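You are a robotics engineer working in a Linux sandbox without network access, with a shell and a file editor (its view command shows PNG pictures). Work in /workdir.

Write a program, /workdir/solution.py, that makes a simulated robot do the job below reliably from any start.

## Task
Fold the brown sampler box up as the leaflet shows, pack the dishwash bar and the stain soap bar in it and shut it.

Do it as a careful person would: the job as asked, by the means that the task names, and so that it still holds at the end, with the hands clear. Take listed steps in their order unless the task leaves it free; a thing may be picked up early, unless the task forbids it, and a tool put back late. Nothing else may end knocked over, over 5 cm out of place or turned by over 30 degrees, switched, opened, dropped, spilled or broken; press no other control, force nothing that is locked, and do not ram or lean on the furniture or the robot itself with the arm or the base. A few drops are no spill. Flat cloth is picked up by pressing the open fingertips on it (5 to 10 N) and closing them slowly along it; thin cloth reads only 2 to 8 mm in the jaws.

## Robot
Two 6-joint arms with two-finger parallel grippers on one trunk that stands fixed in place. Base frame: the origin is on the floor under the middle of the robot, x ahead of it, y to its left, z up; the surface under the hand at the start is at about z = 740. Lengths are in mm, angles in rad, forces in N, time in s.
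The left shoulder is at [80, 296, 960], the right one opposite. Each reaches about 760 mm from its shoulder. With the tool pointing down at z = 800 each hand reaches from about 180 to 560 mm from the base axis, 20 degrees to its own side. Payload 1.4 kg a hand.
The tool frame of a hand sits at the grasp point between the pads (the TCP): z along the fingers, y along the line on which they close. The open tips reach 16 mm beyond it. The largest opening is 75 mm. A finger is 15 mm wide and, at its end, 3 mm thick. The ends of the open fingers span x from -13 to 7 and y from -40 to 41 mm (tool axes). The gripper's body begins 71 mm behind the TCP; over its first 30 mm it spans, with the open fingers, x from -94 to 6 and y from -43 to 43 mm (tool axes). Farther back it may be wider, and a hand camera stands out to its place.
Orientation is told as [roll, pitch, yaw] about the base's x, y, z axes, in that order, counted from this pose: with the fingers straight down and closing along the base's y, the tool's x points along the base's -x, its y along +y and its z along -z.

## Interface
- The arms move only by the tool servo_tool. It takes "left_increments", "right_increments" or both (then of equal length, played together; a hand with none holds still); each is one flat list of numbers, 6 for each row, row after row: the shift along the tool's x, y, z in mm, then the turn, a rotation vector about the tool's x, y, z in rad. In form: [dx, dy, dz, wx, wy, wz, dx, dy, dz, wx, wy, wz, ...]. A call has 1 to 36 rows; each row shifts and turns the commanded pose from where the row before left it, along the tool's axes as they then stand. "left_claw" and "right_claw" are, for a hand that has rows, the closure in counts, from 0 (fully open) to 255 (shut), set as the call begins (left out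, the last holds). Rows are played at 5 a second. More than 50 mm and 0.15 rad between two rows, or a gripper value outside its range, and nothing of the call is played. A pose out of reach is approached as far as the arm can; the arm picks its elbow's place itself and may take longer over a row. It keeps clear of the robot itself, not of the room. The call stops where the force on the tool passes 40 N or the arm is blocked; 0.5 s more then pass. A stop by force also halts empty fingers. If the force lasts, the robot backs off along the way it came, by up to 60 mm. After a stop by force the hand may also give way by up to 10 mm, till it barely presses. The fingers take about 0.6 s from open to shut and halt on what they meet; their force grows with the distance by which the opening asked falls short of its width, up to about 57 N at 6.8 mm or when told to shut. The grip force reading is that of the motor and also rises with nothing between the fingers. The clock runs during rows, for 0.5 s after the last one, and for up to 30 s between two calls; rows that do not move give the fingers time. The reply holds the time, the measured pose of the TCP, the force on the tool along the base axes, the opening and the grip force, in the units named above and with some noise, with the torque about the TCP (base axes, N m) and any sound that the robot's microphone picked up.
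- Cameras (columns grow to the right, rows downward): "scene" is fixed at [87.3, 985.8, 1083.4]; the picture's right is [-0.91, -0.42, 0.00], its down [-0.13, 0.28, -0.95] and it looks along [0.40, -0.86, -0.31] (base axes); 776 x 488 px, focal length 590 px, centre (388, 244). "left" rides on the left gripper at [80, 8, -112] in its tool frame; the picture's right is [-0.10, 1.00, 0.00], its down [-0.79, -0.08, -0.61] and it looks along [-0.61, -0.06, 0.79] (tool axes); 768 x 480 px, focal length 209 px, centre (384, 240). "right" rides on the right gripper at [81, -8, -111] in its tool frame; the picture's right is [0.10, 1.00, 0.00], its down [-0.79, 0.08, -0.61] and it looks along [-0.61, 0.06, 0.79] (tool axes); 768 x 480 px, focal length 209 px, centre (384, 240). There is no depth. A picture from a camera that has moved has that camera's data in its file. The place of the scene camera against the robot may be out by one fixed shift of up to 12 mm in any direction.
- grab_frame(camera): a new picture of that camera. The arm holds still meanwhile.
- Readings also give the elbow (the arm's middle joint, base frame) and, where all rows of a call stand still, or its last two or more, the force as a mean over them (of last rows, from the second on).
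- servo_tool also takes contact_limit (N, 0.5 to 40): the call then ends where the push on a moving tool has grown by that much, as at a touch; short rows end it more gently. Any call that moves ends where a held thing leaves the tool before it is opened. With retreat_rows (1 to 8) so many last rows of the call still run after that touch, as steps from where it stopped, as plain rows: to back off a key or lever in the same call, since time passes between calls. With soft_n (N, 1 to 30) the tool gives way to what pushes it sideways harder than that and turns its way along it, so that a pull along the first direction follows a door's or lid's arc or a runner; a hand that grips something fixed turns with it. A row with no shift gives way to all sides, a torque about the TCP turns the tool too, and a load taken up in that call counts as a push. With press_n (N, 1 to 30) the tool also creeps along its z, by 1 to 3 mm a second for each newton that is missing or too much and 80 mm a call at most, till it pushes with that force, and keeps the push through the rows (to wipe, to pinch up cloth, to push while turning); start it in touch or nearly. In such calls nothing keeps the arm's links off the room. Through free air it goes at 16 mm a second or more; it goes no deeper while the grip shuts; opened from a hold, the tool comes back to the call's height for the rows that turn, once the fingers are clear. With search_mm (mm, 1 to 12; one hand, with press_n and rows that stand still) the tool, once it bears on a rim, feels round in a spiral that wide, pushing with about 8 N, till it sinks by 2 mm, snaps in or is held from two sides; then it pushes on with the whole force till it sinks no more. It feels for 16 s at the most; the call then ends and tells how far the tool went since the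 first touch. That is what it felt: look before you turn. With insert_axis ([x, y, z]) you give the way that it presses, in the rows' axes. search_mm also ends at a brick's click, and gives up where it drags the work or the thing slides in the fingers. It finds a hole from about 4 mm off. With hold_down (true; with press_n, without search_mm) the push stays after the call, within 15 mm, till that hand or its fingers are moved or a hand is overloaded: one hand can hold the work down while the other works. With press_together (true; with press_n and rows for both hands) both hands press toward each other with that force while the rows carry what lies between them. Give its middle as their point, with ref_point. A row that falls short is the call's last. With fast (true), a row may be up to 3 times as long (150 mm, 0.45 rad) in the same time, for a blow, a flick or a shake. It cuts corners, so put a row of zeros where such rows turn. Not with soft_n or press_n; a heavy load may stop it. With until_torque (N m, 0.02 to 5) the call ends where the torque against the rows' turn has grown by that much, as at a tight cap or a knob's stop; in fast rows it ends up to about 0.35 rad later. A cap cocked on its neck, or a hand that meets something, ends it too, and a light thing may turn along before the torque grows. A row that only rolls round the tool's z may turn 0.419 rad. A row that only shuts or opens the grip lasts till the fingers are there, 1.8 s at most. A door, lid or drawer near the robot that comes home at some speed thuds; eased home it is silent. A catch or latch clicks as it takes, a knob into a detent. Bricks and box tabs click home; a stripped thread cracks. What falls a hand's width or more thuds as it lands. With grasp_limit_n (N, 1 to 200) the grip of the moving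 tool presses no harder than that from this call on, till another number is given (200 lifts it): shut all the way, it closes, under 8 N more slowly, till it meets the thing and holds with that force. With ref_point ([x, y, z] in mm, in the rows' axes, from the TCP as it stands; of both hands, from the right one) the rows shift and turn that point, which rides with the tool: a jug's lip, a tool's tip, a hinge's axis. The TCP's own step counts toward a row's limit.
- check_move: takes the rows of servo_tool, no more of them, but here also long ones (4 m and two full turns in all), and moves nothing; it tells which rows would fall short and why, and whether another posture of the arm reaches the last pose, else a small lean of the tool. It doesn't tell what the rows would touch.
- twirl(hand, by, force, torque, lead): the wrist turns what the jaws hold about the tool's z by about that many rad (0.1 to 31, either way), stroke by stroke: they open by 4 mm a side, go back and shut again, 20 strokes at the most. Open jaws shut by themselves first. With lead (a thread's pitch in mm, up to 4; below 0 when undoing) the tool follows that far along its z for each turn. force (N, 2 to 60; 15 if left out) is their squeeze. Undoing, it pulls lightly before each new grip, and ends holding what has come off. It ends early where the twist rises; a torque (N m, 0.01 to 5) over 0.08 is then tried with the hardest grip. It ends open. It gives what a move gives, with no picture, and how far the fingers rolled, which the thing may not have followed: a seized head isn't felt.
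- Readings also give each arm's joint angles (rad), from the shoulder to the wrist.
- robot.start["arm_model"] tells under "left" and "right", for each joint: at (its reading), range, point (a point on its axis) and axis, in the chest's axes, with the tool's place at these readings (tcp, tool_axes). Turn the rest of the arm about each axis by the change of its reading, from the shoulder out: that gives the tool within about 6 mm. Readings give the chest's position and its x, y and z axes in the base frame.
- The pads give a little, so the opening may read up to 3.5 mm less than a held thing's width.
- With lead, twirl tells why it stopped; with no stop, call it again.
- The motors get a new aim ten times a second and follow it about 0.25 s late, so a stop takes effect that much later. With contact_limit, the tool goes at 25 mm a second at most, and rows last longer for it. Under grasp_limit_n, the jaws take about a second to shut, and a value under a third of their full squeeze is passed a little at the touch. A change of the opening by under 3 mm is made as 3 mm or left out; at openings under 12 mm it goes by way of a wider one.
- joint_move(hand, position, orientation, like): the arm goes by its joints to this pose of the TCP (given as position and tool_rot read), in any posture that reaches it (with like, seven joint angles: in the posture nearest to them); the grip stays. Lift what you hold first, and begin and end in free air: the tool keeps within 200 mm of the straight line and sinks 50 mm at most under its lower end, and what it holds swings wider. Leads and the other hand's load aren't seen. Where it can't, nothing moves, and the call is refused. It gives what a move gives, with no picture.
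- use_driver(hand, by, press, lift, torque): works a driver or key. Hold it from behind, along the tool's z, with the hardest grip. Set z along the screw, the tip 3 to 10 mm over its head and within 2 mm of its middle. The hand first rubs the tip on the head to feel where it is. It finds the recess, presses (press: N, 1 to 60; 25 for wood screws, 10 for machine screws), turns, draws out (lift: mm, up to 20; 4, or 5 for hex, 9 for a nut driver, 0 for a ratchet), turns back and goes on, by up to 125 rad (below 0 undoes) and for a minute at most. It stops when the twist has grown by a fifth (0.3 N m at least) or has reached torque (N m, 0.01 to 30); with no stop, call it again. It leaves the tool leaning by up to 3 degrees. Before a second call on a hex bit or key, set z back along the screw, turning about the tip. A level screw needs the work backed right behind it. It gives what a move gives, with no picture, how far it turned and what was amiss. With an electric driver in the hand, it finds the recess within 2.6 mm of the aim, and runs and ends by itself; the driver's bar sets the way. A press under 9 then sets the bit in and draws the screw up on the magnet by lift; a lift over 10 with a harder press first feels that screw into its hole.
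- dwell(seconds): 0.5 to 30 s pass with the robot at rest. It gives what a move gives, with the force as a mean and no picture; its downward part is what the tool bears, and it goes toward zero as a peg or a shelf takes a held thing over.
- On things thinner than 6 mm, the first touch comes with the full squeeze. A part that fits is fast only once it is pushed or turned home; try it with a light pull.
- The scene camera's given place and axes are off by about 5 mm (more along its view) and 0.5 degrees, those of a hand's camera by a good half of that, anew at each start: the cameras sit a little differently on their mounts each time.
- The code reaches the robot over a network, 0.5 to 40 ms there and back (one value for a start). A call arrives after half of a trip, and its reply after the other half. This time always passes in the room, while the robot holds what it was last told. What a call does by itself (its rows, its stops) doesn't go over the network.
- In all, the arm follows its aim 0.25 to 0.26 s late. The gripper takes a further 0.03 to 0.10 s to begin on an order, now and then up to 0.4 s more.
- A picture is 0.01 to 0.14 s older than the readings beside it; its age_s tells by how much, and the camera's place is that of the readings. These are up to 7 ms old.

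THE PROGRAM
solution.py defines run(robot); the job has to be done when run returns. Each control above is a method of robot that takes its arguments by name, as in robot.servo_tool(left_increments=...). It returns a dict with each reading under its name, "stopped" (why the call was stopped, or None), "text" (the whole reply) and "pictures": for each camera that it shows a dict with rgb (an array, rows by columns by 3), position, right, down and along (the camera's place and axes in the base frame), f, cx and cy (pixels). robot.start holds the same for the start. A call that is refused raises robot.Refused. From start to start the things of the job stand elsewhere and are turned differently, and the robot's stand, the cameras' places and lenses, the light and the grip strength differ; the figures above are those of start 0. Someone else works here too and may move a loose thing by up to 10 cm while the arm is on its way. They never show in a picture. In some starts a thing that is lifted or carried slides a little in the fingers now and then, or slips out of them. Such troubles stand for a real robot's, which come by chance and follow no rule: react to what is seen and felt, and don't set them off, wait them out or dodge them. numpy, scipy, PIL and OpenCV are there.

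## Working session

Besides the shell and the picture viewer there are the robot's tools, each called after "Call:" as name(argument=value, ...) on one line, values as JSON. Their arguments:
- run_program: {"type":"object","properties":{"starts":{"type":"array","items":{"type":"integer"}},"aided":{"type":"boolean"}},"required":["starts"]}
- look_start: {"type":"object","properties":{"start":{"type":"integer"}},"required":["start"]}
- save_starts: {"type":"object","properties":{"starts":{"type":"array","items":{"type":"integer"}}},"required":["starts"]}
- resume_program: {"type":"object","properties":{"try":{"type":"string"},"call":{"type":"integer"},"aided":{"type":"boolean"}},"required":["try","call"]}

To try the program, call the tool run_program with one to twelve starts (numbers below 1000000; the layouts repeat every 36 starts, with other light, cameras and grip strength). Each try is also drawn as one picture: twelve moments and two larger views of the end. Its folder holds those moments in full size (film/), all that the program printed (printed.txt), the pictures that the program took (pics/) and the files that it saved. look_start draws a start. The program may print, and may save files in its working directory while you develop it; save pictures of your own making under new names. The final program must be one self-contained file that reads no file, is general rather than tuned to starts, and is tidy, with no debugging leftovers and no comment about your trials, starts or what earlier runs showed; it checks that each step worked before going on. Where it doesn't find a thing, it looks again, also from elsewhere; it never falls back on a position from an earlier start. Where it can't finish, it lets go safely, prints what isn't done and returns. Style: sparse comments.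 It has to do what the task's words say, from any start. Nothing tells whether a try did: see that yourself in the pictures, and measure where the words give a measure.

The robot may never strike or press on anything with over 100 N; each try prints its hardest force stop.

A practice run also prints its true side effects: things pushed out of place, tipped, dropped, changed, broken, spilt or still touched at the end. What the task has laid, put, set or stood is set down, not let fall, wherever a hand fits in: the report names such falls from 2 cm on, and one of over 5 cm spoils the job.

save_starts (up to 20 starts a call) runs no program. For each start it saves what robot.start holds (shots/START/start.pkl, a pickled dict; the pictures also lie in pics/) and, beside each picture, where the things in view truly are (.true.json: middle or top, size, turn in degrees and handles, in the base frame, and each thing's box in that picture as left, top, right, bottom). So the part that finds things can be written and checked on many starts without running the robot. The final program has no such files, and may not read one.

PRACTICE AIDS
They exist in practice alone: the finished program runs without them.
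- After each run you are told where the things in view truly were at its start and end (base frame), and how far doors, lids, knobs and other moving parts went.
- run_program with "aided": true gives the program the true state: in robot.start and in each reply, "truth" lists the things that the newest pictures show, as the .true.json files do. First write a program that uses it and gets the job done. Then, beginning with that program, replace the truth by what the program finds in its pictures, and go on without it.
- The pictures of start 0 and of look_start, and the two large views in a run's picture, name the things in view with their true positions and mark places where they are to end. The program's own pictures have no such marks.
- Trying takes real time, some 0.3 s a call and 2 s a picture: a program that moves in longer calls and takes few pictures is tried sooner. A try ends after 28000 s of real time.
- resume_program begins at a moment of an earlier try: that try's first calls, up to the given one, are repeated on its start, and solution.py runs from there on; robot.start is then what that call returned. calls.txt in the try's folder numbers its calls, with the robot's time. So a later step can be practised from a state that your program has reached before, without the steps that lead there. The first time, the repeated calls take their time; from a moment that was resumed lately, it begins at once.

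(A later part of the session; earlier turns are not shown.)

View /workdir/dev/v.png

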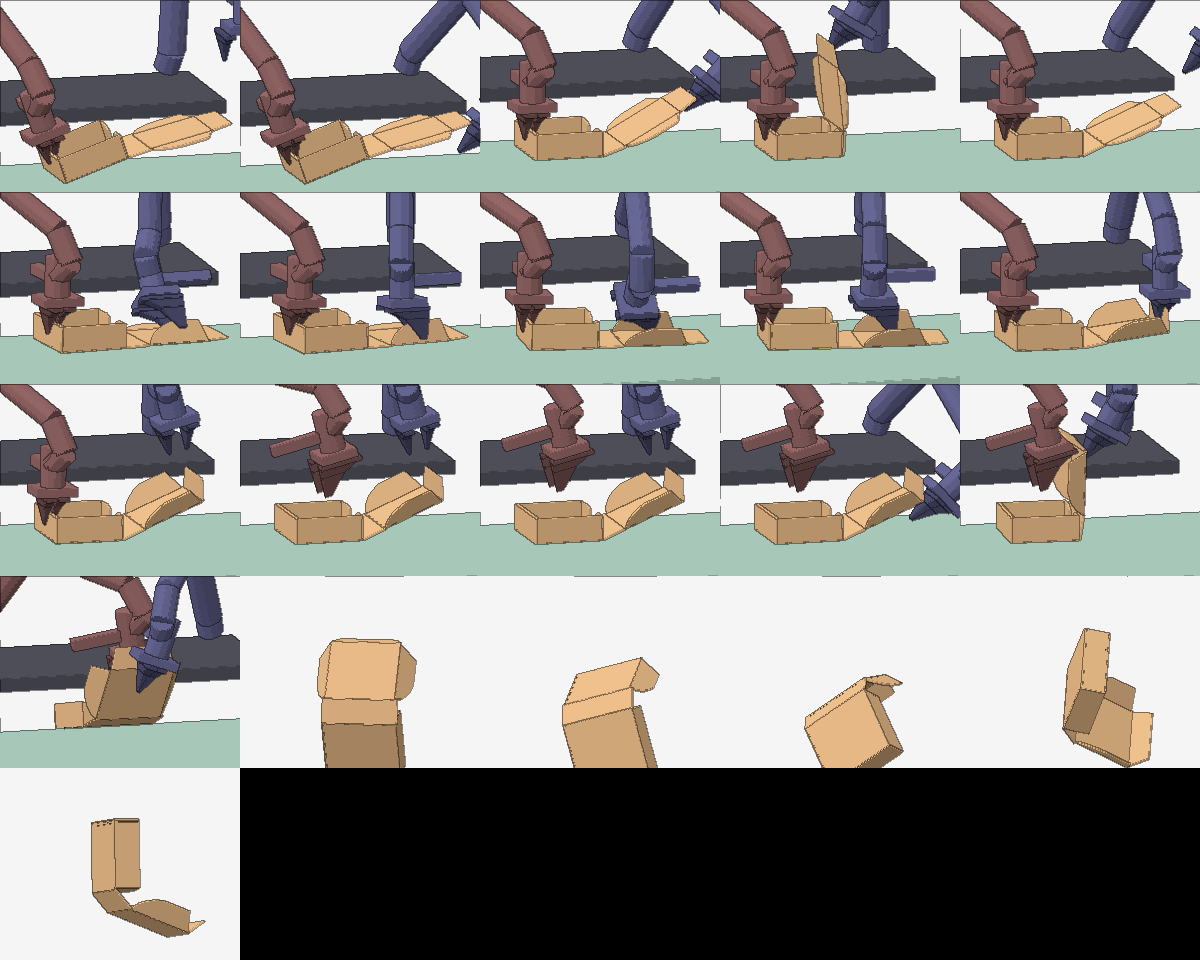

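```bash
cd /workdir; ls; ls dev; cat solution.py; cat dev/rob.py dev/ctl.py
```

```text
dev
pics
runs
shots
solution.py
start0
__pycache__
avg.py
cal.pkl
cal1.py
cal2.py
cal3.py
ctl.py
dry.py
geo.py
grip.py
grip2.py
last.sh
lay.py
leaf.png
m.sh
map.py
mock.py
model.py
ops.py
ops2.py
ops3.py
ops4.py
par13.pkl
reach.py
rect.py
rob.py
sheet0.png
sheet1.png
sheet2.png
st2.py
stiff.py
t1.py
t2.py
tab.py
try_mock.py
v.png
import sys,re; sys.path.insert(0,'/workdir/dev')
from ops4 import *
def main(R):
    things(R.r); h='left'
    G=wall(R); B=frame(360,35,0); R.mv('right',up(B@G,2)); backup(R,G,B); R.mark('back')
    for n,sg,B in (('wingR',-1,frame(345,40,4)),('wingL',1,frame(410,35,-4))):
        R.mv('right',up(B@G,2)); R.mv('right',B@G,F=[0,0,-5]); R.rep('moved','right'); wing(R,h,n,sg)
    R.mark('wings'); B=frame(365,35,0); R.mv('right',up(B@G,2)); R.mv('right',B@G,F=[0,0,-5]); flap(R,h)
    letgo(R,'right'); R.mark('flap')
    bar(R,'dishwash bar',35); bar(R,'stain soap bar',-34); R.rep('packed','right'); R.mark('packed'); shut(R)
run=wrap(main,'036_start13')
import pickle, numpy as np
from model import *
np.set_printoptions(precision=1,suppress=True,linewidth=200)
R0=np.diag([-1.,1.,-1.])
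H=('left','right')
def pose(p,R):
    T=np.eye(4); T[:3,:3]=R; T[:3,3]=p; return T
def rpy(r,p,y): return Rot.from_euler('xyz',[r,p,y]).as_matrix()@R0
def read(r,h): return pose(r[h+'_position'],rpy(*r[h+'_tool_rot']))
def rv(R): return Rot.from_matrix(R).as_rotvec()
def diff(A,B): return np.r_[A[:3,3]-B[:3,3],rv(A[:3,:3]@B[:3,:3].T)]
J6=[0,1,3,4,5,6]
class Chain:
    def __init__(s,start,h):
        m=start['arm_model'][h]; C=pose(start['chest position'],np.array(start['chest axes']).T)
        s.at=np.array(m['at'])[J6]; s.rng=np.array(m['range'])[J6]
        s.pt=app(C,np.array(m['point'])[J6]); s.ax=np.array(m['axis'])[J6]@C[:3,:3].T; s.ax/=np.linalg.norm(s.ax,axis=1)[:,None]
        s.T0=C@pose(m['tcp'],Rot.from_matrix(np.array(m['tool_axes']).T).as_matrix())
        s.K=[np.cross(np.eye(3),a) for a in s.ax]
    def fk(s,q,full=False):
        R=np.eye(3); t=np.zeros(3); P=[];A=[]
        for i in range(6):
            P.append(R@s.pt[i]+t); A.append(R@s.ax[i]); d=q[i]-s.at[i]
            Ri=np.eye(3)+np.sin(d)*s.K[i]+(1-np.cos(d))*s.K[i]@s.K[i]
            t=t+R@(s.pt[i]-Ri@s.pt[i]); R=R@Ri
        T=pose(t,R)@s.T0
        if not full: return T
        P=np.array(P);A=np.array(A)
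        return T,np.r_[np.cross(A,T[:3,3]-P).T,A.T],P
    def ik(s,T,q,limit=True,n=40):
        q=np.array(q,float); W=np.array([1,1,1,200,200,200.])
        for _ in range(n):
            F,J,_=s.fk(q,True); e=diff(T,F)*W; J=J*W[:,None]
            if np.linalg.norm(e)<.02: break
            dq=np.linalg.solve(J.T@J+25*np.eye(6),J.T@e); q=q+dq/max(1,abs(dq).max()/.4)
            if limit: q=np.clip(q,s.rng[:,0],s.rng[:,1])
        return q,np.linalg.norm(e)
def interp(A,B,step,turn=.12,n=0):
    w=rv(A[:3,:3].T@B[:3,:3]); d=B[:3,3]-A[:3,3]
    n=n or int(max(1,np.ceil(np.linalg.norm(d)/step),np.ceil(np.linalg.norm(w)/turn)))
    return [pose(A[:3,3]+d*k/n,A[:3,:3]@Rot.from_rotvec(w*k/n).as_matrix()) for k in range(1,n+1)]
def rows(A,path):
    out=[]
    for B in path:
        out+=list(A[:3,:3].T@(B[:3,3]-A[:3,3]))+list(rv(A[:3,:3].T@B[:3,:3])); A=B
    return [float(x) for x in out]
class Rob:
    def __init__(s,robot):
        s.robot=robot; s.r=robot.start; s.log=[('start',None,robot.start)]
        s.cmd={h:read(s.r,h) for h in H}
    def q(s,h): return np.array(s.r[h+'_joint angles'])[J6]
    def play(s,paths,claws={},**kw):
        n=max(map(len,paths.values())); paths={h:p+[p[-1]]*(n-len(p)) for h,p in paths.items()}
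        for k in range(0,n,36):
            a={h+'_increments':rows(s.cmd[h],p[k:k+36]) for h,p in paths.items()}
            a.update({h+'_claw':c for h,c in claws.items()})
            s.r=s.robot.servo_tool(**a,**kw)
            for h,p in paths.items(): s.cmd[h]=p[k:k+36][-1]
            s.log.append(('move',dict(s.cmd),s.r))
            if s.r['stopped']:
                print('STOP',s.r['stopped'][:85])
                for h in H: s.cmd[h]=read(s.r,h)
                break
            if 'short by' in s.r['text']:
                print('SHORT',[l for l in s.r['text'].split('\n') if 'short by' in l])
                for h in paths: s.cmd[h]=read(s.r,h)
        return s.r
    def go(s,h,T,claw=None,step=35,hold=0,**kw):
        p=interp(s.cmd[h],T,step)
        return s.play({h:p+[T]*hold},{} if claw is None else {h:claw},**kw)
    def pic(s,c):
        r=s.robot.grab_frame(camera=c); s.log.append(('pic',c,r)); return r['pictures'][c]
    def save(s): pickle.dump(s.log,open('log.pkl','wb'))
def aim(z,x):
    z=np.array(z,float); z/=np.linalg.norm(z); x=np.array(x,float); x=x-z*(x@z); x/=np.linalg.norm(x); return np.c_[x,np.cross(z,x),z]
def things(r):
    t=r['truth']; SEEN.update({k['name'].replace('brown sampler box','').strip():k for k in (t['things'] if isinstance(t,dict) else t)}); return dict(SEEN)
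SEEN={}
LAST={}
def angs(r):
    th=things(r); b=th.get('',{})
    return f"{b.get('centre')} {b.get('yaw')} t{b.get('tilt')} "+' '.join(f"{''.join(w[:2] for w in n.split())}={t['now']:.0f}" for n,t in th.items() if 'now' in t and abs(t['now']-LAST.get(n,0))>1.5 and not LAST.update({n:t['now']}))
class Cal(Rob):
    def __init__(s,robot,par,st0=None):
        super().__init__(robot); s.ch={h:Chain(st0 or robot.start,h) for h in H}; s.par=par
    def base(s,h):
        x=s.par[h]; c=s.ch[h].pt[0]
        return pose(c,np.eye(3))@se3(x[12:18]*[4,4,4,.01,.01,.01])@pose(-c,np.eye(3))
    def true(s,h): return s.base(h)@s.ch[h].fk(s.q(h)+s.par[h][:6]*.03)
    def tocmd(s,h,T):
        ch=s.ch[h]; o=s.par[h][:6]*.03
        q,e=ch.ik(np.linalg.inv(s.base(h))@T,s.q(h)+o,n=100)
        if e>1: print('unreachable',h,T[:3,3],round(e,1),q)
        return ch.fk(q-o)
    def to(s,h,Ts,claw=None,step=35,hold=0,**kw):
        if not isinstance(Ts,list): Ts=[Ts]
        p=[];A=s.cmd[h]
        for T in Ts: T=s.tocmd(h,T); p+=interp(A,T,step); A=T
        return s.play({h:p+[A]*hold},{} if claw is None else {h:claw},**kw)
TIP=np.array([1,0,16.])
def at(p,R,tip=TIP): return pose(np.array(p,float)-R@tip,R)
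def quiet():
    import sys; sys.stdout=open('out.txt','w',buffering=1)
from rob import *
KP=np.array([280,280,280,17,15,15.])
U,V,Z=np.eye(3)
def rot(ax,deg): return Rot.from_rotvec(np.radians(deg)*np.array(ax,float)).as_matrix()
def tip(side=0,w=0): return np.array([0,side*w/2,16.])
class Ctl(Cal):
    def __init__(s,robot,par,st0=None,resume=None):
        super().__init__(robot,par,st0)
        if resume:
            for k,c,r in pickle.load(open(f'/workdir/runs/{resume}/log.pkl','rb')):
                if k=='move' and r['time_s']<=robot.start['time_s']+.01: s.cmd=dict(c)
        s.goal={h:s.true(h) for h in H}; s.off={h:np.zeros(6) for h in H}
    def ik(s,h,T,q):
        o=s.par[h][:6]*.03; q,e=s.ch[h].ik(np.linalg.inv(s.base(h))@T,q+o,n=60)
        if e>1 and s.r['time_s']!=getattr(s,'ut',0): print('unreachable',h,T[:3,3],round(e,1),q); s.ut=s.r['time_s']
        return q-o
    def qc(s,h): return s.ch[h].ik(s.cmd[h],s.q(h))[0]
    def lag(s,h): return s.qc(h)-s.q(h)
    def lean(s,h,q,F,p=TIP):
        T,J,_=s.ch[h].fk(q,True); F=np.array(F,float)
        return J.T@np.r_[F,np.cross(T[:3,:3]@p,F)]/1000/KP
    def force(s,h,p=TIP):
        T,J,_=s.ch[h].fk(s.q(h),True); w=np.linalg.solve(J.T,s.lag(h)*KP*1000)
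        return np.r_[w[:3],(w[3:]-np.cross(T[:3,:3]@p,w[:3]))/1000]
    def plan(s,h,Ts,F=None,p=TIP,off=None,step=30,turn=.12,hold=0,n=0):
        if not isinstance(Ts,list): Ts=[Ts]
        path=[];A=s.goal[h]
        for T in Ts: path+=interp(A,T,step,turn,n); A=T
        q=s.q(h); qs=[]
        for T in path: q=s.ik(h,T,q); qs.append(q)
        o1=(np.zeros(6) if off is None else off)+(0 if F is None else s.lean(h,q,F,p))
        o0=s.qc(h)-s.ik(h,s.goal[h],s.q(h)); ch=s.ch[h]; out=[]; C=s.cmd[h]
            T=ch.fk(np.clip(q+o0+(o1-o0)*(k+1)/len(qs),ch.rng[:,0]+.003,ch.rng[:,1]-.003)); out+=interp(C,T,45,.14); C=T
        s.goal[h]=A; s.off[h]=o1
        return out+[C]*hold
    def mv(s,h,Ts,claw=None,grip=None,**k):
        r=s.play({h:s.plan(h,Ts,**k)},{} if claw is None else {h:claw},**({} if grip is None else {'grasp_limit_n':grip}))
        if r['stopped']:
            for g in H: s.goal[g]=s.true(g)
        return r
    def err(s,h,p=TIP): return app(s.goal[h],p)-app(s.true(h),p)
    def settle(s,h,n=2,tol=.8):
        for _ in range(n):
            if np.linalg.norm(s.err(h))<tol and np.linalg.norm(diff(s.goal[h],s.true(h))[3:])<.008: break
            s.mv(h,s.goal[h],off=s.lag(h))
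    def here(s,h): s.goal[h]=s.true(h)
    def box(s):
        th=things(s.r)['']; return se3(np.r_[th['centre'][:2],738,0,0,np.radians(th['yaw']+.2)])
    def rep(s,tag,h):
        B=s.box(); print(f"{tag:8s} {h[0]} t{s.r['time_s']:.0f} tip",app(np.linalg.inv(B)@s.true(h),TIP),np.round(s.r[h+'_force']).astype(int),f"w{s.r[h+'_gripper_width']} g{s.r[h+'_grip_force']:.0f}",angs(s.r),s.r.get('sound') or '')
    def mark(s,tag): print('MARK',tag,s.r['time_s'])
```

```bash
cd /workdir; cat dev/ops2.py dev/ops3.py
```

```text
from ctl import *
from ops import up,press,leave,drag,wrap,counts
LONG=dict(sideR='right side',sideL='left side',bearR='right back ear',bearL='left back ear',fearR='right front ear',fearL='left front ear',front='front wall',top='wall top',inner='inner wall',back='back wall',lid='lid',wingR='right lid wing',wingL='left lid wing',flap='lid flap')
rad=np.radians
def ang(R,n): return things(R.r)[LONG[n]]['now']
def about(c,A,d): return pose(c,np.eye(3))@pose([0,0,0],rot(A,d))@pose(-np.array(c),np.eye(3))
class Flap:
    def __init__(s,name,hinge,out,L): s.name=name; s.hinge=np.array([*hinge,0.]); s.out=np.array(out,float); s.L=L; s.ax=np.cross(s.out,Z)
    def tool(s,B,sg,x,z,d,w,outer=True,lean=0):
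        """pose with a finger's tip x outside the hinge, z over the table, rolled by d"""
        M=rot(s.out,lean)@aim(-Z,sg*s.ax); side=np.sign(M[:,1]@s.out)*(1 if outer else -1)
        return B@at(s.hinge+s.out*x+Z*z,rot(s.ax,d)@M,tip(side,w))
FL=dict(sideR=Flap('sideR',(86.5,10),U,58.5),sideL=Flap('sideL',(-86.5,10),-U,58.5),inner=Flap('inner',(-35,-146.4),-V,57),flap=Flap('flap',(0,292.6),V,50),wingR=Flap('wingR',(82,232),U,51.3),wingL=Flap('wingL',(-82,232),-U,51.3))
def pinch(R,h,f,sg,deg=34,N=19,F=13,Hh=2,bias=30):
    B=R.box(); O=B[:3,:3]@f.out; a0=ang(R,f.name); t0=-2.3; u0=69-f.L*np.cos(rad(a0))
    P=lambda z,d=t0:f.tool(B,sg,-u0,z,d,75,False); s=-np.sign(P(0)[:3,1]@O)
    R.mv(h,[P(55),P(11+f.L*np.sin(rad(a0)))],claw=0); R.settle(h)
    R.mv(h,P(1),step=6); R.here(h)
    R.mv(h,R.goal[h],F=-Z*N,p=tip(s,bias),n=2)
    R.mv(h,R.goal[h],off=R.off[h],hold=4,claw=255,grip=F)
    w=R.r[h+'_gripper_width']; G=R.true(h); c=app(G,tip(s,w+6)); A=B[:3,:3]@f.ax; R.here(h)
    Q=lambda d:about(c,A,d)@G
    R.mv(h,Q(8),F=-Z*N-O*Hh,p=tip(s,w),n=2)
    R.mv(h,[Q(d) for d in np.linspace(8,deg,5)[1:]],F=-Z*N-O*Hh*2,p=tip(s,w),turn=.14); a=ang(R,f.name)
    R.mv(h,up(Q(deg*.6),4),F=-Z*1); R.mv(h,up(Q(deg*.5),10),claw=0,n=2); R.mv(h,P(45,0))
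    print(f'pinch {f.name} {a0:.0f}>{a:.0f} set {ang(R,f.name):.1f}',R.box()[:2,3]-B[:2,3])
    return ang(R,f.name)
def grab(R,h,f,sg,k=15,mode=0,z0=2.5,lean=0):
    B=R.box(); s=rad(ang(R,f.name)); e=f.L*np.array([np.cos(s),np.sin(s)])+[0,1.5]; K=rad(k); z0=max(z0,e[1]-30)
    w=min(75,(e[1]-z0)/(np.tan(K)+np.tan(s))/np.cos(K)+24); x0=e[0]-(e[1]-z0)*np.tan(K)
    P=lambda x,z,w:f.tool(B,sg,x,z,-k,w,lean=lean)
    R.mv(h,[P(e[0]+7,e[1]+30,w),P(e[0]+7,z0+6,w)],claw=counts(w),grip=200); R.settle(h)
    R.mv(h,[P(e[0]+5,z0,w),P(x0-2,z0,w)],n=2); R.settle(h,1); R.rep('under',h)
    r=max(20,f.L-(e[1]-z0)/np.cos(K)-4); a=np.pi/2-K; end=r*np.array([np.cos(a),np.sin(a)])
    if mode==0:
        R.mv(h,P(x0-2,z0,w*.5),claw=255,n=2,hold=2); R.rep('bite',h)
    if mode==2:
        R.mv(h,R.goal[h],claw=255,off=R.off[h],hold=2); R.rep('bite',h)
    R.mv(h,P(*end,3),n=5,claw=255,hold=1); R.rep('risen',h)
    return B,r
def bend(R,h,f,sg,B,r,a):
    T=R.goal[h]; a0=90+np.degrees(np.arcsin(T[:3,2]@B[:3,:3]@f.out))
    R.mv(h,[f.tool(B,sg,r*np.cos(rad(t)),1.5+r*np.sin(rad(t)),t-90,0) for t in np.linspace(a0,a,int(abs(a-a0)/7)+2)[1:]]); R.rep('bent',h)
def mock(**k):
    from mock import Sim
    global REAL; REAL=False
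    S=Sim(**k); R=Ctl(S,{h:np.zeros(18) for h in H})
    def box():
        B=S.body('base'); return pose([*B[:2,3],740],rot(Z,np.degrees(np.arctan2(B[1,0],B[0,0]))))
    R.box=box; return S,R

def _one(a):
    import io,contextlib
    o=io.StringIO()
    with contextlib.redirect_stdout(o): r=_fn(*a)
    return str(r)+('!' if 'STOP' in o.getvalue() else '')+('u' if 'unreach' in o.getvalue() or 'SHORT' in o.getvalue() else '')
def monte(fn,cases,seeds=4):
    import multiprocessing as mp
    global _fn; _fn=fn
    with mp.Pool(2) as p:
        res=p.map(_one,[(sd,*c) for c in cases for sd in range(1,seeds+1)],1)
    for i,c in enumerate(cases): print(c,' | '.join(res[i*seeds:(i+1)*seeds]))
def frame(x,y,yaw): return pose([x,y,738 if REAL else 740],rot(Z,yaw))
REAL=True
def carry(R,h,B0,B1,dz=3):
    L=np.linalg.inv(B0)@R.goal[h]; R.mv(h,[up(R.goal[h],dz),up(B1@L,dz),B1@L],step=20); return B1
def release(R,h,w=40):
    R.mv(h,R.goal[h],claw=counts(w),n=2); T=R.goal[h]; R.mv(h,pose(T[:3,3]-T[:3,2]*50,T[:3,:3]))
def hold(R,h,sv,v,N=20,u=0,tilt=35,w=75):
    T=R.box()@at([u,v,3],rot(U,-tilt*sv)@aim(-Z,sv*V),np.array([7,0,16.]))
    R.mv(h,[up(T,90),up(T,8)],claw=counts(w),grip=200); R.settle(h,1); R.mv(h,up(T,-2),step=5); R.here(h); R.mv(h,R.goal[h],F=[0,0,-N],n=2); R.rep('hold',h)
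def ear(R,h,su,sv,tilt=38,r=47,w=56,last=155,lead=5,e1=105,z0=12,z1=34):
    M=rot(U,-tilt*sv)@aim(-Z,sv*V); s=np.sign(M[:,1]@U*su); n_=('bear' if sv>0 else 'fear')+'LR'[su>0]
    def P(f,e,w,z,gap=-lead,r=r):
        rel=np.array([[x,f*y,-k] for k,xs,t in ((0,(7,-8),3),(30,(7,-32),11.5)) for x in xs for y in (0,t)])@M.T
        t=rad(e); d=sv*V*np.cos(t)-su*U*np.sin(t); n=su*U*np.cos(t)+sv*V*np.sin(t)
        k=rel@n; wt=np.exp(-(k-k.min())/3); c=wt@rel/wt.sum()
        return B@at(hg+d*(r-c@d)+n*(1.5+gap-k.min())+Z*z,M,tip(f,w))
    hg=np.array([su*87.5,sv*78.2,0])
    B=R.box(); e0=ang(R,n_)
    if e0<40:
        R.mv(h,[P(s,e0,w,80,12,30),P(s,e0,w,z0,12,30)],claw=counts(w),grip=200); R.settle(h,1)
        es=np.linspace(e0+15,e1,7); R.mv(h,[P(s,e,w,z) for e,z in zip(es,np.linspace(z0,z1,7))],n=1); R.rep('ear1',h)
        R.mv(h,[P(s,75,w,z1),P(s,50,w,z1,6),P(s,50,w,80,6)],n=2); R.rep('off',h)
        B=R.box(); e0=ang(R,n_)
    R.mv(h,[P(-s,e0,w,80,10),P(-s,e0,w,z0,10)],claw=counts(w),grip=200); R.settle(h,1)
    R.mv(h,[P(-s,e,w,z) for e,z in zip(np.linspace(e0+10,last,7),np.linspace(z0,z1-4,7))],n=1); R.rep('ear2',h)
    C=B@at(hg-sv*V*34-su*U*1.5+Z*(z1-4),M,tip())
    R.mv(h,[C],claw=255,grip=25,n=3,hold=2); R.rep('squeeze',h); a=ang(R,n_)
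    R.mv(h,[P(-s,e,w,z1,g) for e,g in ((140,0),(115,0),(90,6))]+[P(-s,90,w,80,6)],claw=counts(w),n=2); R.rep('off',h)
    return f'{a:.0f}>{ang(R,n_):.0f}'
def clamp(R,h,su,sv,v=48,z=30,tilt=35):
    a=rad(ang(R,'side'+'LR'[su>0])); B=R.box()
    T=B@at([su*(86.5+40*np.cos(a)),sv*v,z],rot(U,-tilt*sv)@aim(-Z,sv*V),tip())
    R.mv(h,[up(T,65),up(T,0)],claw=counts(40),grip=200); R.settle(h,1); R.mv(h,T,off=R.off[h],claw=255,hold=2); R.rep('clamp',h); return B
def unclamp(R,h):
    R.here(h); R.mv(h,R.goal[h],claw=counts(40),n=2); R.mv(h,up(R.goal[h],75))
def curl(phi,psi,c,off=1.5):
    a=rad([phi,phi+psi/2,phi+psi]); p=np.array([58.2,6.7,c])
    return np.array([0,-81.5-p@np.cos(a)-off*np.sin(a[2]),1.5+p@np.sin(a)-off*np.cos(a[2])])
def shot(R):
    if not REAL: R.robot.snap()
LIM=np.array([.022,.028,.024,.18,.16,.05])
def firm(R,h,Ts,**k):
    for T in Ts:
        lag=R.lag(h); R.mv(h,T,off=lag/max(1,(abs(lag)/LIM).max()),**k)
def rollover(R,h,t0=58,r=50,c=40,lead=3,zs=18,u=-20,mid=(95,115,135,155)):
    M=aim(-Z,-U); s=-np.sign(M[:,1]@V)
    P=lambda v,z,t,w:B@at([u,v-81.5,z],rot(U,t)@M,tip(s,w))
    arc=lambda a,r,d=1.5:(-r*np.cos(rad(a))-d*np.sin(rad(a)),1.5+r*np.sin(rad(a))-d*np.cos(rad(a)))
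    for k in range(2):
        B=R.box(); phi=ang(R,'front')
        e=curl(phi,ang(R,'top')+ang(R,'inner'),61); v0=min(e[1]+81.5,-60*np.cos(rad(phi)))-10
        if phi>18: break
        R.mv(h,[P(v0,80,35,0),P(v0,14,35,0)],claw=255,grip=200); R.settle(h,1)
        firm(R,h,[[P(-62,14,35,0),P(*arc(25,60),35,0)],[P(*arc(a,60),35,0) for a in (40,55,68)]],n=2); R.rep('lift',h)
        R.mv(h,[P(*arc(45,66),35,0),P(v0,50,35,0)]); R.rep('lifted',h)
    v,z=arc(phi,50,9); z=max(z,5)
    R.mv(h,[P(v0-8,70,45,75),P(v0-8,z,45,75)],claw=0,grip=200); R.settle(h,1); shot(R)
    W=[P(*arc(a,rr),t,75) for a,rr,t in zip(np.linspace(phi+8,90+lead,6),np.linspace(46,r,6),np.linspace(48,t0,6))]
    firm(R,h,[[P(v,z,45,75)]+W[:2],W[2:4],W[4:],W[-1]],n=1); R.rep('upright',h); shot(R)
    for psi in mid:
        b=rad(180-psi)/2; w=2*c*np.sin(b)+7*np.cos(b)
        firm(R,h,[P(-1.5,min(r,61-c*(psi-40)/100),np.degrees(b),w)],claw=counts(w),n=3); R.rep(f'v{psi}',h); shot(R)
    R.mv(h,P(-1.5,zs,0,9),claw=255,n=3,hold=2); R.rep('squeeze',h); shot(R)
    R.here(h); R.mv(h,R.goal[h],claw=counts(40),n=2); R.mv(h,up(R.goal[h],70)); R.rep('off',h); shot(R)
    return ' '.join(f'{ang(R,n):.0f}' for n in ('front','top','inner'))
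def bear(R,h,F):
    R.here(h); R.mv(h,R.goal[h],F=R.box()[:3,:3]@np.array(F,float),n=2); R.rep('bear',h)
PARK=dict(left=lambda:at([300,290,900],aim(-Z,V)),right=lambda:at([300,-220,900],aim(-Z,-V)))
def park(R,h):
    R.here(h); T=R.goal[h]; R.mv(h,[up(T,max(0,880-T[2,3])),PARK[h]()],step=45)
def crease(R,h,f,sg,a,B1=None,dwell=3,need=16,deg=34):
    for k in range(4):
        if ang(R,f.name)>need: break
        pinch(R,h,f,sg,deg=deg)
    B,r=grab(R,h,f,sg,k=8)
    if B1 is not None: B=carry(R,h,B,B1)
    bend(R,h,f,sg,B,r,a); R.robot.dwell(seconds=dwell); bend(R,h,f,sg,B,r,88); release(R,h); R.rep('creased',h)
def ears(R,su,B1):
    B=clamp(R,'left',su,1); carry(R,'left',B,B1); R.settle('left'); bear(R,'left',[0,0,-8]); ear(R,'right',su,-1)
    clamp(R,'right',su,-1); bear(R,'right',[0,0,-8]); unclamp(R,'left'); ear(R,'left',su,1); unclamp(R,'right')
from ops2 import *
def pin(R,h,v,N=8,u=0):
    T=R.box()@at([u,v,3],aim(-Z,np.sign(v)*V),tip())
    R.mv(h,[up(T,100),up(T,8)],claw=0,grip=200,step=45); R.settle(h,1); R.mv(h,up(T,-2),step=5); R.here(h); R.mv(h,R.goal[h],F=[0,0,-N],n=2); R.rep('pin',h)
def ear(R,h,su,sv,tilt=38,r=47,w=56,last=140,lead=1,e1=100,z0=14,z1=30,dwell=3):
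    M=rot(U,-tilt*sv)@aim(-Z,sv*V); s=np.sign(M[:,1]@U*su); n_=('bear' if sv>0 else 'fear')+'LR'[su>0]
    def P(f,e,w,z,gap=-lead,r=r):
        rel=np.array([[x,f*y,-k] for k,xs,t in ((0,(7,-8),3),(30,(7,-32),11.5)) for x in xs for y in (0,t)])@M.T
        t=rad(e); d=sv*V*np.cos(t)-su*U*np.sin(t); n=su*U*np.cos(t)+sv*V*np.sin(t)
        k=rel@n; wt=np.exp(-(k-k.min())/3); c=wt@rel/wt.sum()
        return B@at(hg+d*(r-c@d)+n*(1.5+gap-k.min())+Z*z,M,tip(f,w))
    hg=np.array([su*87.5,sv*78.2,0])
    B=R.box(); e0=ang(R,n_)
    if e0<40:
        R.mv(h,[P(s,e0,w,80,12,30),P(s,e0,w,z0,12,30)],claw=counts(w),grip=200); R.settle(h,1)
        es=np.linspace(e0+15,e1,7); R.mv(h,[P(s,e,w,z) for e,z in zip(es,np.linspace(z0,z1,7))],n=1); R.rep('ear1',h)
        R.mv(h,[P(s,75,w,z1),P(s,50,w,z1,6),P(s,50,w,80,6)],n=2); R.rep('off',h)
        B=R.box(); e0=ang(R,n_)
    R.mv(h,[P(-s,e0,w,80,10),P(-s,e0,w,z0,10)],claw=counts(w),grip=200); R.settle(h,1)
    R.mv(h,[P(-s,e,w,z) for e,z in zip(np.linspace(e0+10,last,7),np.linspace(z0,z1,7))],n=1); R.rep('ear2',h)
    C=B@at(hg-sv*V*36-su*U*2.5+Z*z1,M,tip())
    R.mv(h,[C],claw=255,n=2,hold=dwell); R.rep('squeeze',h); a=ang(R,n_)
    R.mv(h,[P(-s,e,w,z1,g) for e,g in ((140,0),(115,0),(90,8))]+[P(-s,90,w,80,8)],claw=counts(w),n=2); R.rep('off',h)
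    return f'{a:.0f}>{ang(R,n_):.0f}'
def shift(R,h,B1,N=8):
    B=R.box(); R.here(h); T=B1@np.linalg.inv(B)@R.goal[h]; R.mv(h,T,F=[0,0,-N],step=12); R.mv(h,T,off=R.lag(h),n=1); R.rep('shift',h)
def allears(R,x=(350,365),y=50):
    for hh,h,sv,v in (('right','left',1,-170),('left','right',-1,190)):
        pin(R,hh,v)
        for su,xc in zip((1,-1),x):
            shift(R,hh,frame(xc,y,0)); ear(R,h,su,sv)
        leave(R,hh)
def chain(phi,tau,psi,c):
    a=rad([phi,phi+tau,phi+tau+psi]); p=np.array([58.2,6.7,c])
    return np.array([0,-81.5-p@np.cos(a),1.5+p@np.sin(a)])
def front(R,h='right',hh='left',B1=None,a=122,u=-10):
    f=FL['inner']
    for k in range(6):
        if ang(R,f.name)>15: break
        pinch(R,h,f,1,deg=30)
    B,r=grab(R,h,f,1,k=15); B=carry(R,h,B,B1); bend(R,h,f,1,B,r,a); R.robot.dwell(seconds=3); bend(R,h,f,1,B,r,80)
    hold(R,hh,1,25,N=12); B=R.box(); M=aim(-Z,-U)
    P=lambda phi,psi:B@at(chain(phi,0,psi,r)+U*f.hinge[0],rot(-U,phi+psi-90)@M,tip())
    R.mv(h,[P(p,s) for p,s in zip(np.linspace(8,62,7),np.linspace(76,48,7))],hold=3); R.rep('lift',h)
    R.mv(h,[P(p,55) for p in (52,43,33)]); release(R,h,30); R.rep('lifted',h); shot(R)
def rollover(R,h,t0=55,r=48,c=40,lead=1,zs=22,u=-20,mid=(90,112,135,155)):
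    M=aim(-Z,-U); s=-np.sign(M[:,1]@V); B=R.box(); phi=ang(R,'front')
    P=lambda v,z,t,w:B@at([u,v-81.5,z],rot(U,t)@M,tip(s,w))
    arc=lambda a,r,d=1.5:(-r*np.cos(rad(a))-d*np.sin(rad(a)),1.5+r*np.sin(rad(a))-d*np.cos(rad(a)))
    e=chain(phi,ang(R,'top'),ang(R,'inner'),61); v0=min(e[1]+81.5,-65*np.cos(rad(phi)))-10
    v,z=arc(phi,50,9); z=max(z,8)
    R.mv(h,[P(v0-8,70,45,75),P(v0-8,z,45,75)],claw=0,grip=200); R.settle(h,1); shot(R)
    W=[P(*arc(a,rr),t,75) for a,rr,t in zip(np.linspace(phi+8,90+lead,6),np.linspace(46,r,6),np.linspace(48,t0,6))]
    R.mv(h,[P(v,z,45,75)]+W,n=1); R.settle(h,1); R.rep('upright',h); shot(R)
    for psi in mid:
        b=rad(180-psi)/2; w=2*c*np.sin(b)+5*np.cos(b)
        R.mv(h,P(-.5,min(r,66-c*(psi-35)/110),np.degrees(b),w),claw=counts(w),n=3,off=R.off[h]); R.rep(f'v{psi}',h); shot(R)
    R.mv(h,P(-1.5,zs,0,9),claw=255,n=3,hold=2); R.rep('squeeze',h); shot(R)
    R.here(h); R.mv(h,R.goal[h],claw=counts(40),n=2); R.mv(h,up(R.goal[h],70)); R.rep('off',h); shot(R)
    return ' '.join(f'{ang(R,n):.0f}' for n in ('front','top','inner'))
def overbend(R,h,f,sg,B,r,a,a1=125,r1=42,w=34,dwell=3):
    bend(R,h,f,sg,B,r,a1)
    P=lambda t,r,d,w:f.tool(B,sg,r*np.cos(rad(t))+1.5*np.sin(rad(t)),1.5+r*np.sin(rad(t))-1.5*np.cos(rad(t)),d,w)
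    R.mv(h,P(a1,r,a1-90,w),claw=counts(w),n=2)
    W=[P(*x,w) for x in zip(np.linspace(a1,a,7),np.linspace(r,r1,7),np.linspace(a1-90,12,7))]
    R.mv(h,W[1:]); R.settle(h,1); R.rep('flat',h); shot(R); R.robot.dwell(seconds=dwell)
    R.mv(h,[P(t,r1,min(12,t-90),w) for t in np.linspace(a,88,7)[1:]]); R.mv(h,up(R.goal[h],50)); R.rep('off',h)
def nudge(R,h,f,sg,a):
    B=R.box(); a0=ang(R,f.name); w=40
    P=lambda t,z:f.tool(B,sg,48*np.cos(rad(t))+(w/2 if t==a0 else 1.5 if t>a0 else w-1.5),z,0,w)
    R.mv(h,[P(a0,80),P(a0,45)],claw=counts(w)); R.mv(h,P(a,45),step=6,hold=2); R.rep('nudge',h); R.mv(h,P(a0,45),step=6); R.mv(h,P(a0,80)); R.rep('nudged',h)
def pin(R,h,v,N=16,u=0,w=60):
    T=R.box()@at([u,v,3],aim(-Z,-U),tip())
    R.mv(h,[up(T,100),up(T,8)],claw=counts(w),grip=200,step=45); R.settle(h,1); R.mv(h,up(T,-2),step=5); R.here(h); R.mv(h,R.goal[h],F=[0,0,-N],n=2); R.rep('pin',h)
def overbend(R,h,f,sg,a,r=44,w=36,dwell=5,d=-3):
    B=R.box()
    P=lambda t,r=r:f.tool(B,sg,r*np.cos(rad(t))+1.5*np.sin(rad(t)),1.5+r*np.sin(rad(t))-1.5*np.cos(rad(t)),d,w)
    R.mv(h,P(90),claw=counts(w),n=2)
    R.mv(h,[P(t) for t in np.linspace(90,150,6)[1:]]); R.rep('150',h)
    R.mv(h,[P(t) for t in np.linspace(150,a,4)[1:]]); R.settle(h,2); R.rep('flat',h); shot(R); R.r=R.robot.dwell(seconds=dwell); R.rep('dwelt',h)
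    R.mv(h,[P(t) for t in np.linspace(a,85,8)[1:]]); R.mv(h,up(R.goal[h],45)); R.rep('off',h)
def clamp(R,h,su,sv,v=38,z=38,tilt=40):
    a=rad(ang(R,'side'+'LR'[su>0])); B=R.box()
    T=B@at([su*(86.5+45*np.cos(a)),sv*v,z],rot(U,-tilt*sv)@aim(-Z,sv*V),tip())
    R.mv(h,[up(T,55),up(T,0)],claw=counts(34),grip=200); R.settle(h,1); R.mv(h,T,off=R.off[h],claw=255,hold=2); R.rep('clamp',h)
    return B@pose([su*45*np.cos(a),0,0],np.eye(3))
def unclamp(R,h,su):
    R.here(h); T=R.goal[h]; O=R.box()[:3,0]*su; mvd=lambda d,z:pose(T[:3,3]-O*d+Z*z,T[:3,:3])
    R.mv(h,[mvd(13,0),mvd(19,0)],claw=counts(30),n=2); R.mv(h,[mvd(8,0),mvd(8,60)]); R.rep('unclamp',h)
def ears(R,su,B1):
    B=clamp(R,'right',su,-1); carry(R,'right',B,B1); R.settle('right'); bear(R,'right',[0,0,-6]); ear(R,'left',su,1)
    clamp(R,'left',su,1); bear(R,'left',[0,0,-6]); unclamp(R,'right',su); ear(R,'right',su,-1); unclamp(R,'left',su)
def front(R,h='right',hh='left',B1=None,top=80,ps=15):
    f=FL['inner']
    for k in range(6):
        if ang(R,f.name)>14: break
        pinch(R,h,f,1,deg=30)
    B,r=grab(R,h,f,1,k=15); B=carry(R,h,B,B1); R.settle(h,1)
    hold(R,hh,1,25,N=14); B=R.box(); M=aim(-Z,-U)
    P=lambda phi,psi:B@at(chain(phi,0,psi,r)+U*f.hinge[0],rot(-U,phi+psi-90)@M,tip())
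    R.mv(h,[P(p,s) for p,s in zip(np.linspace(8,top,8),np.linspace(70,ps,8))],hold=3); R.rep('lift',h)
    R.mv(h,[P(p,s) for p,s in ((68,22),(56,30),(44,36))]); release(R,h,30); R.rep('lifted',h); shot(R)
def rollover(R,h,t0=42,c=38,u=-15,t1=6):
    M=aim(-Z,-U); s=np.sign(M[:,1]@V); B=R.box(); phi,tau,psi=(ang(R,n) for n in ('front','top','inner')); w=(c+2)/np.cos(rad(t0))
    def P(phi,tau,psi,t=t0,w=w,gap=0):
        a=rad(phi+tau+psi); n=np.array([0,-np.sin(a),-np.cos(a)])
        return B@at(chain(phi,tau,psi,c)+U*u+n*(1.5+gap),rot(U,t)@M,tip(s,w+2))
    T=P(phi,tau,psi,gap=18); R.mv(h,[up(T,50),T],claw=counts(w),grip=200); R.settle(h,1); shot(R)
    R.mv(h,[P(p,tau,q) for p,q in zip(np.linspace(phi,91,6),np.linspace(psi,psi+12,6))]); R.rep('upright',h); shot(R)
    R.mv(h,[P(91,tau,q) for q in np.linspace(psi+12,90,5)[1:]]); R.settle(h,1); R.rep('over',h); shot(R)
    for tau,psi,t in ((5,108,34),(25,110,24),(55,100,14)):
        e=chain(90,tau,psi,c); a=rad(90+tau+psi); w=(e[1]-1.5*np.sin(a)+83)/np.cos(rad(t))-1
        R.mv(h,P(90.5,tau,psi,t,w),claw=counts(w),n=3,off=R.off[h]); R.rep(f'v{tau+psi}',h); shot(R)
    R.mv(h,B@at([u,-78,22],rot(U,t1)@M,tip()),claw=255,n=3,hold=2); R.rep('squeeze',h); shot(R)
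    R.here(h); R.mv(h,R.goal[h],claw=counts(36),n=2); R.mv(h,up(R.goal[h],70)); R.rep('off',h); shot(R)
    return ' '.join(f'{ang(R,n):.0f}' for n in ('front','top','inner'))
```

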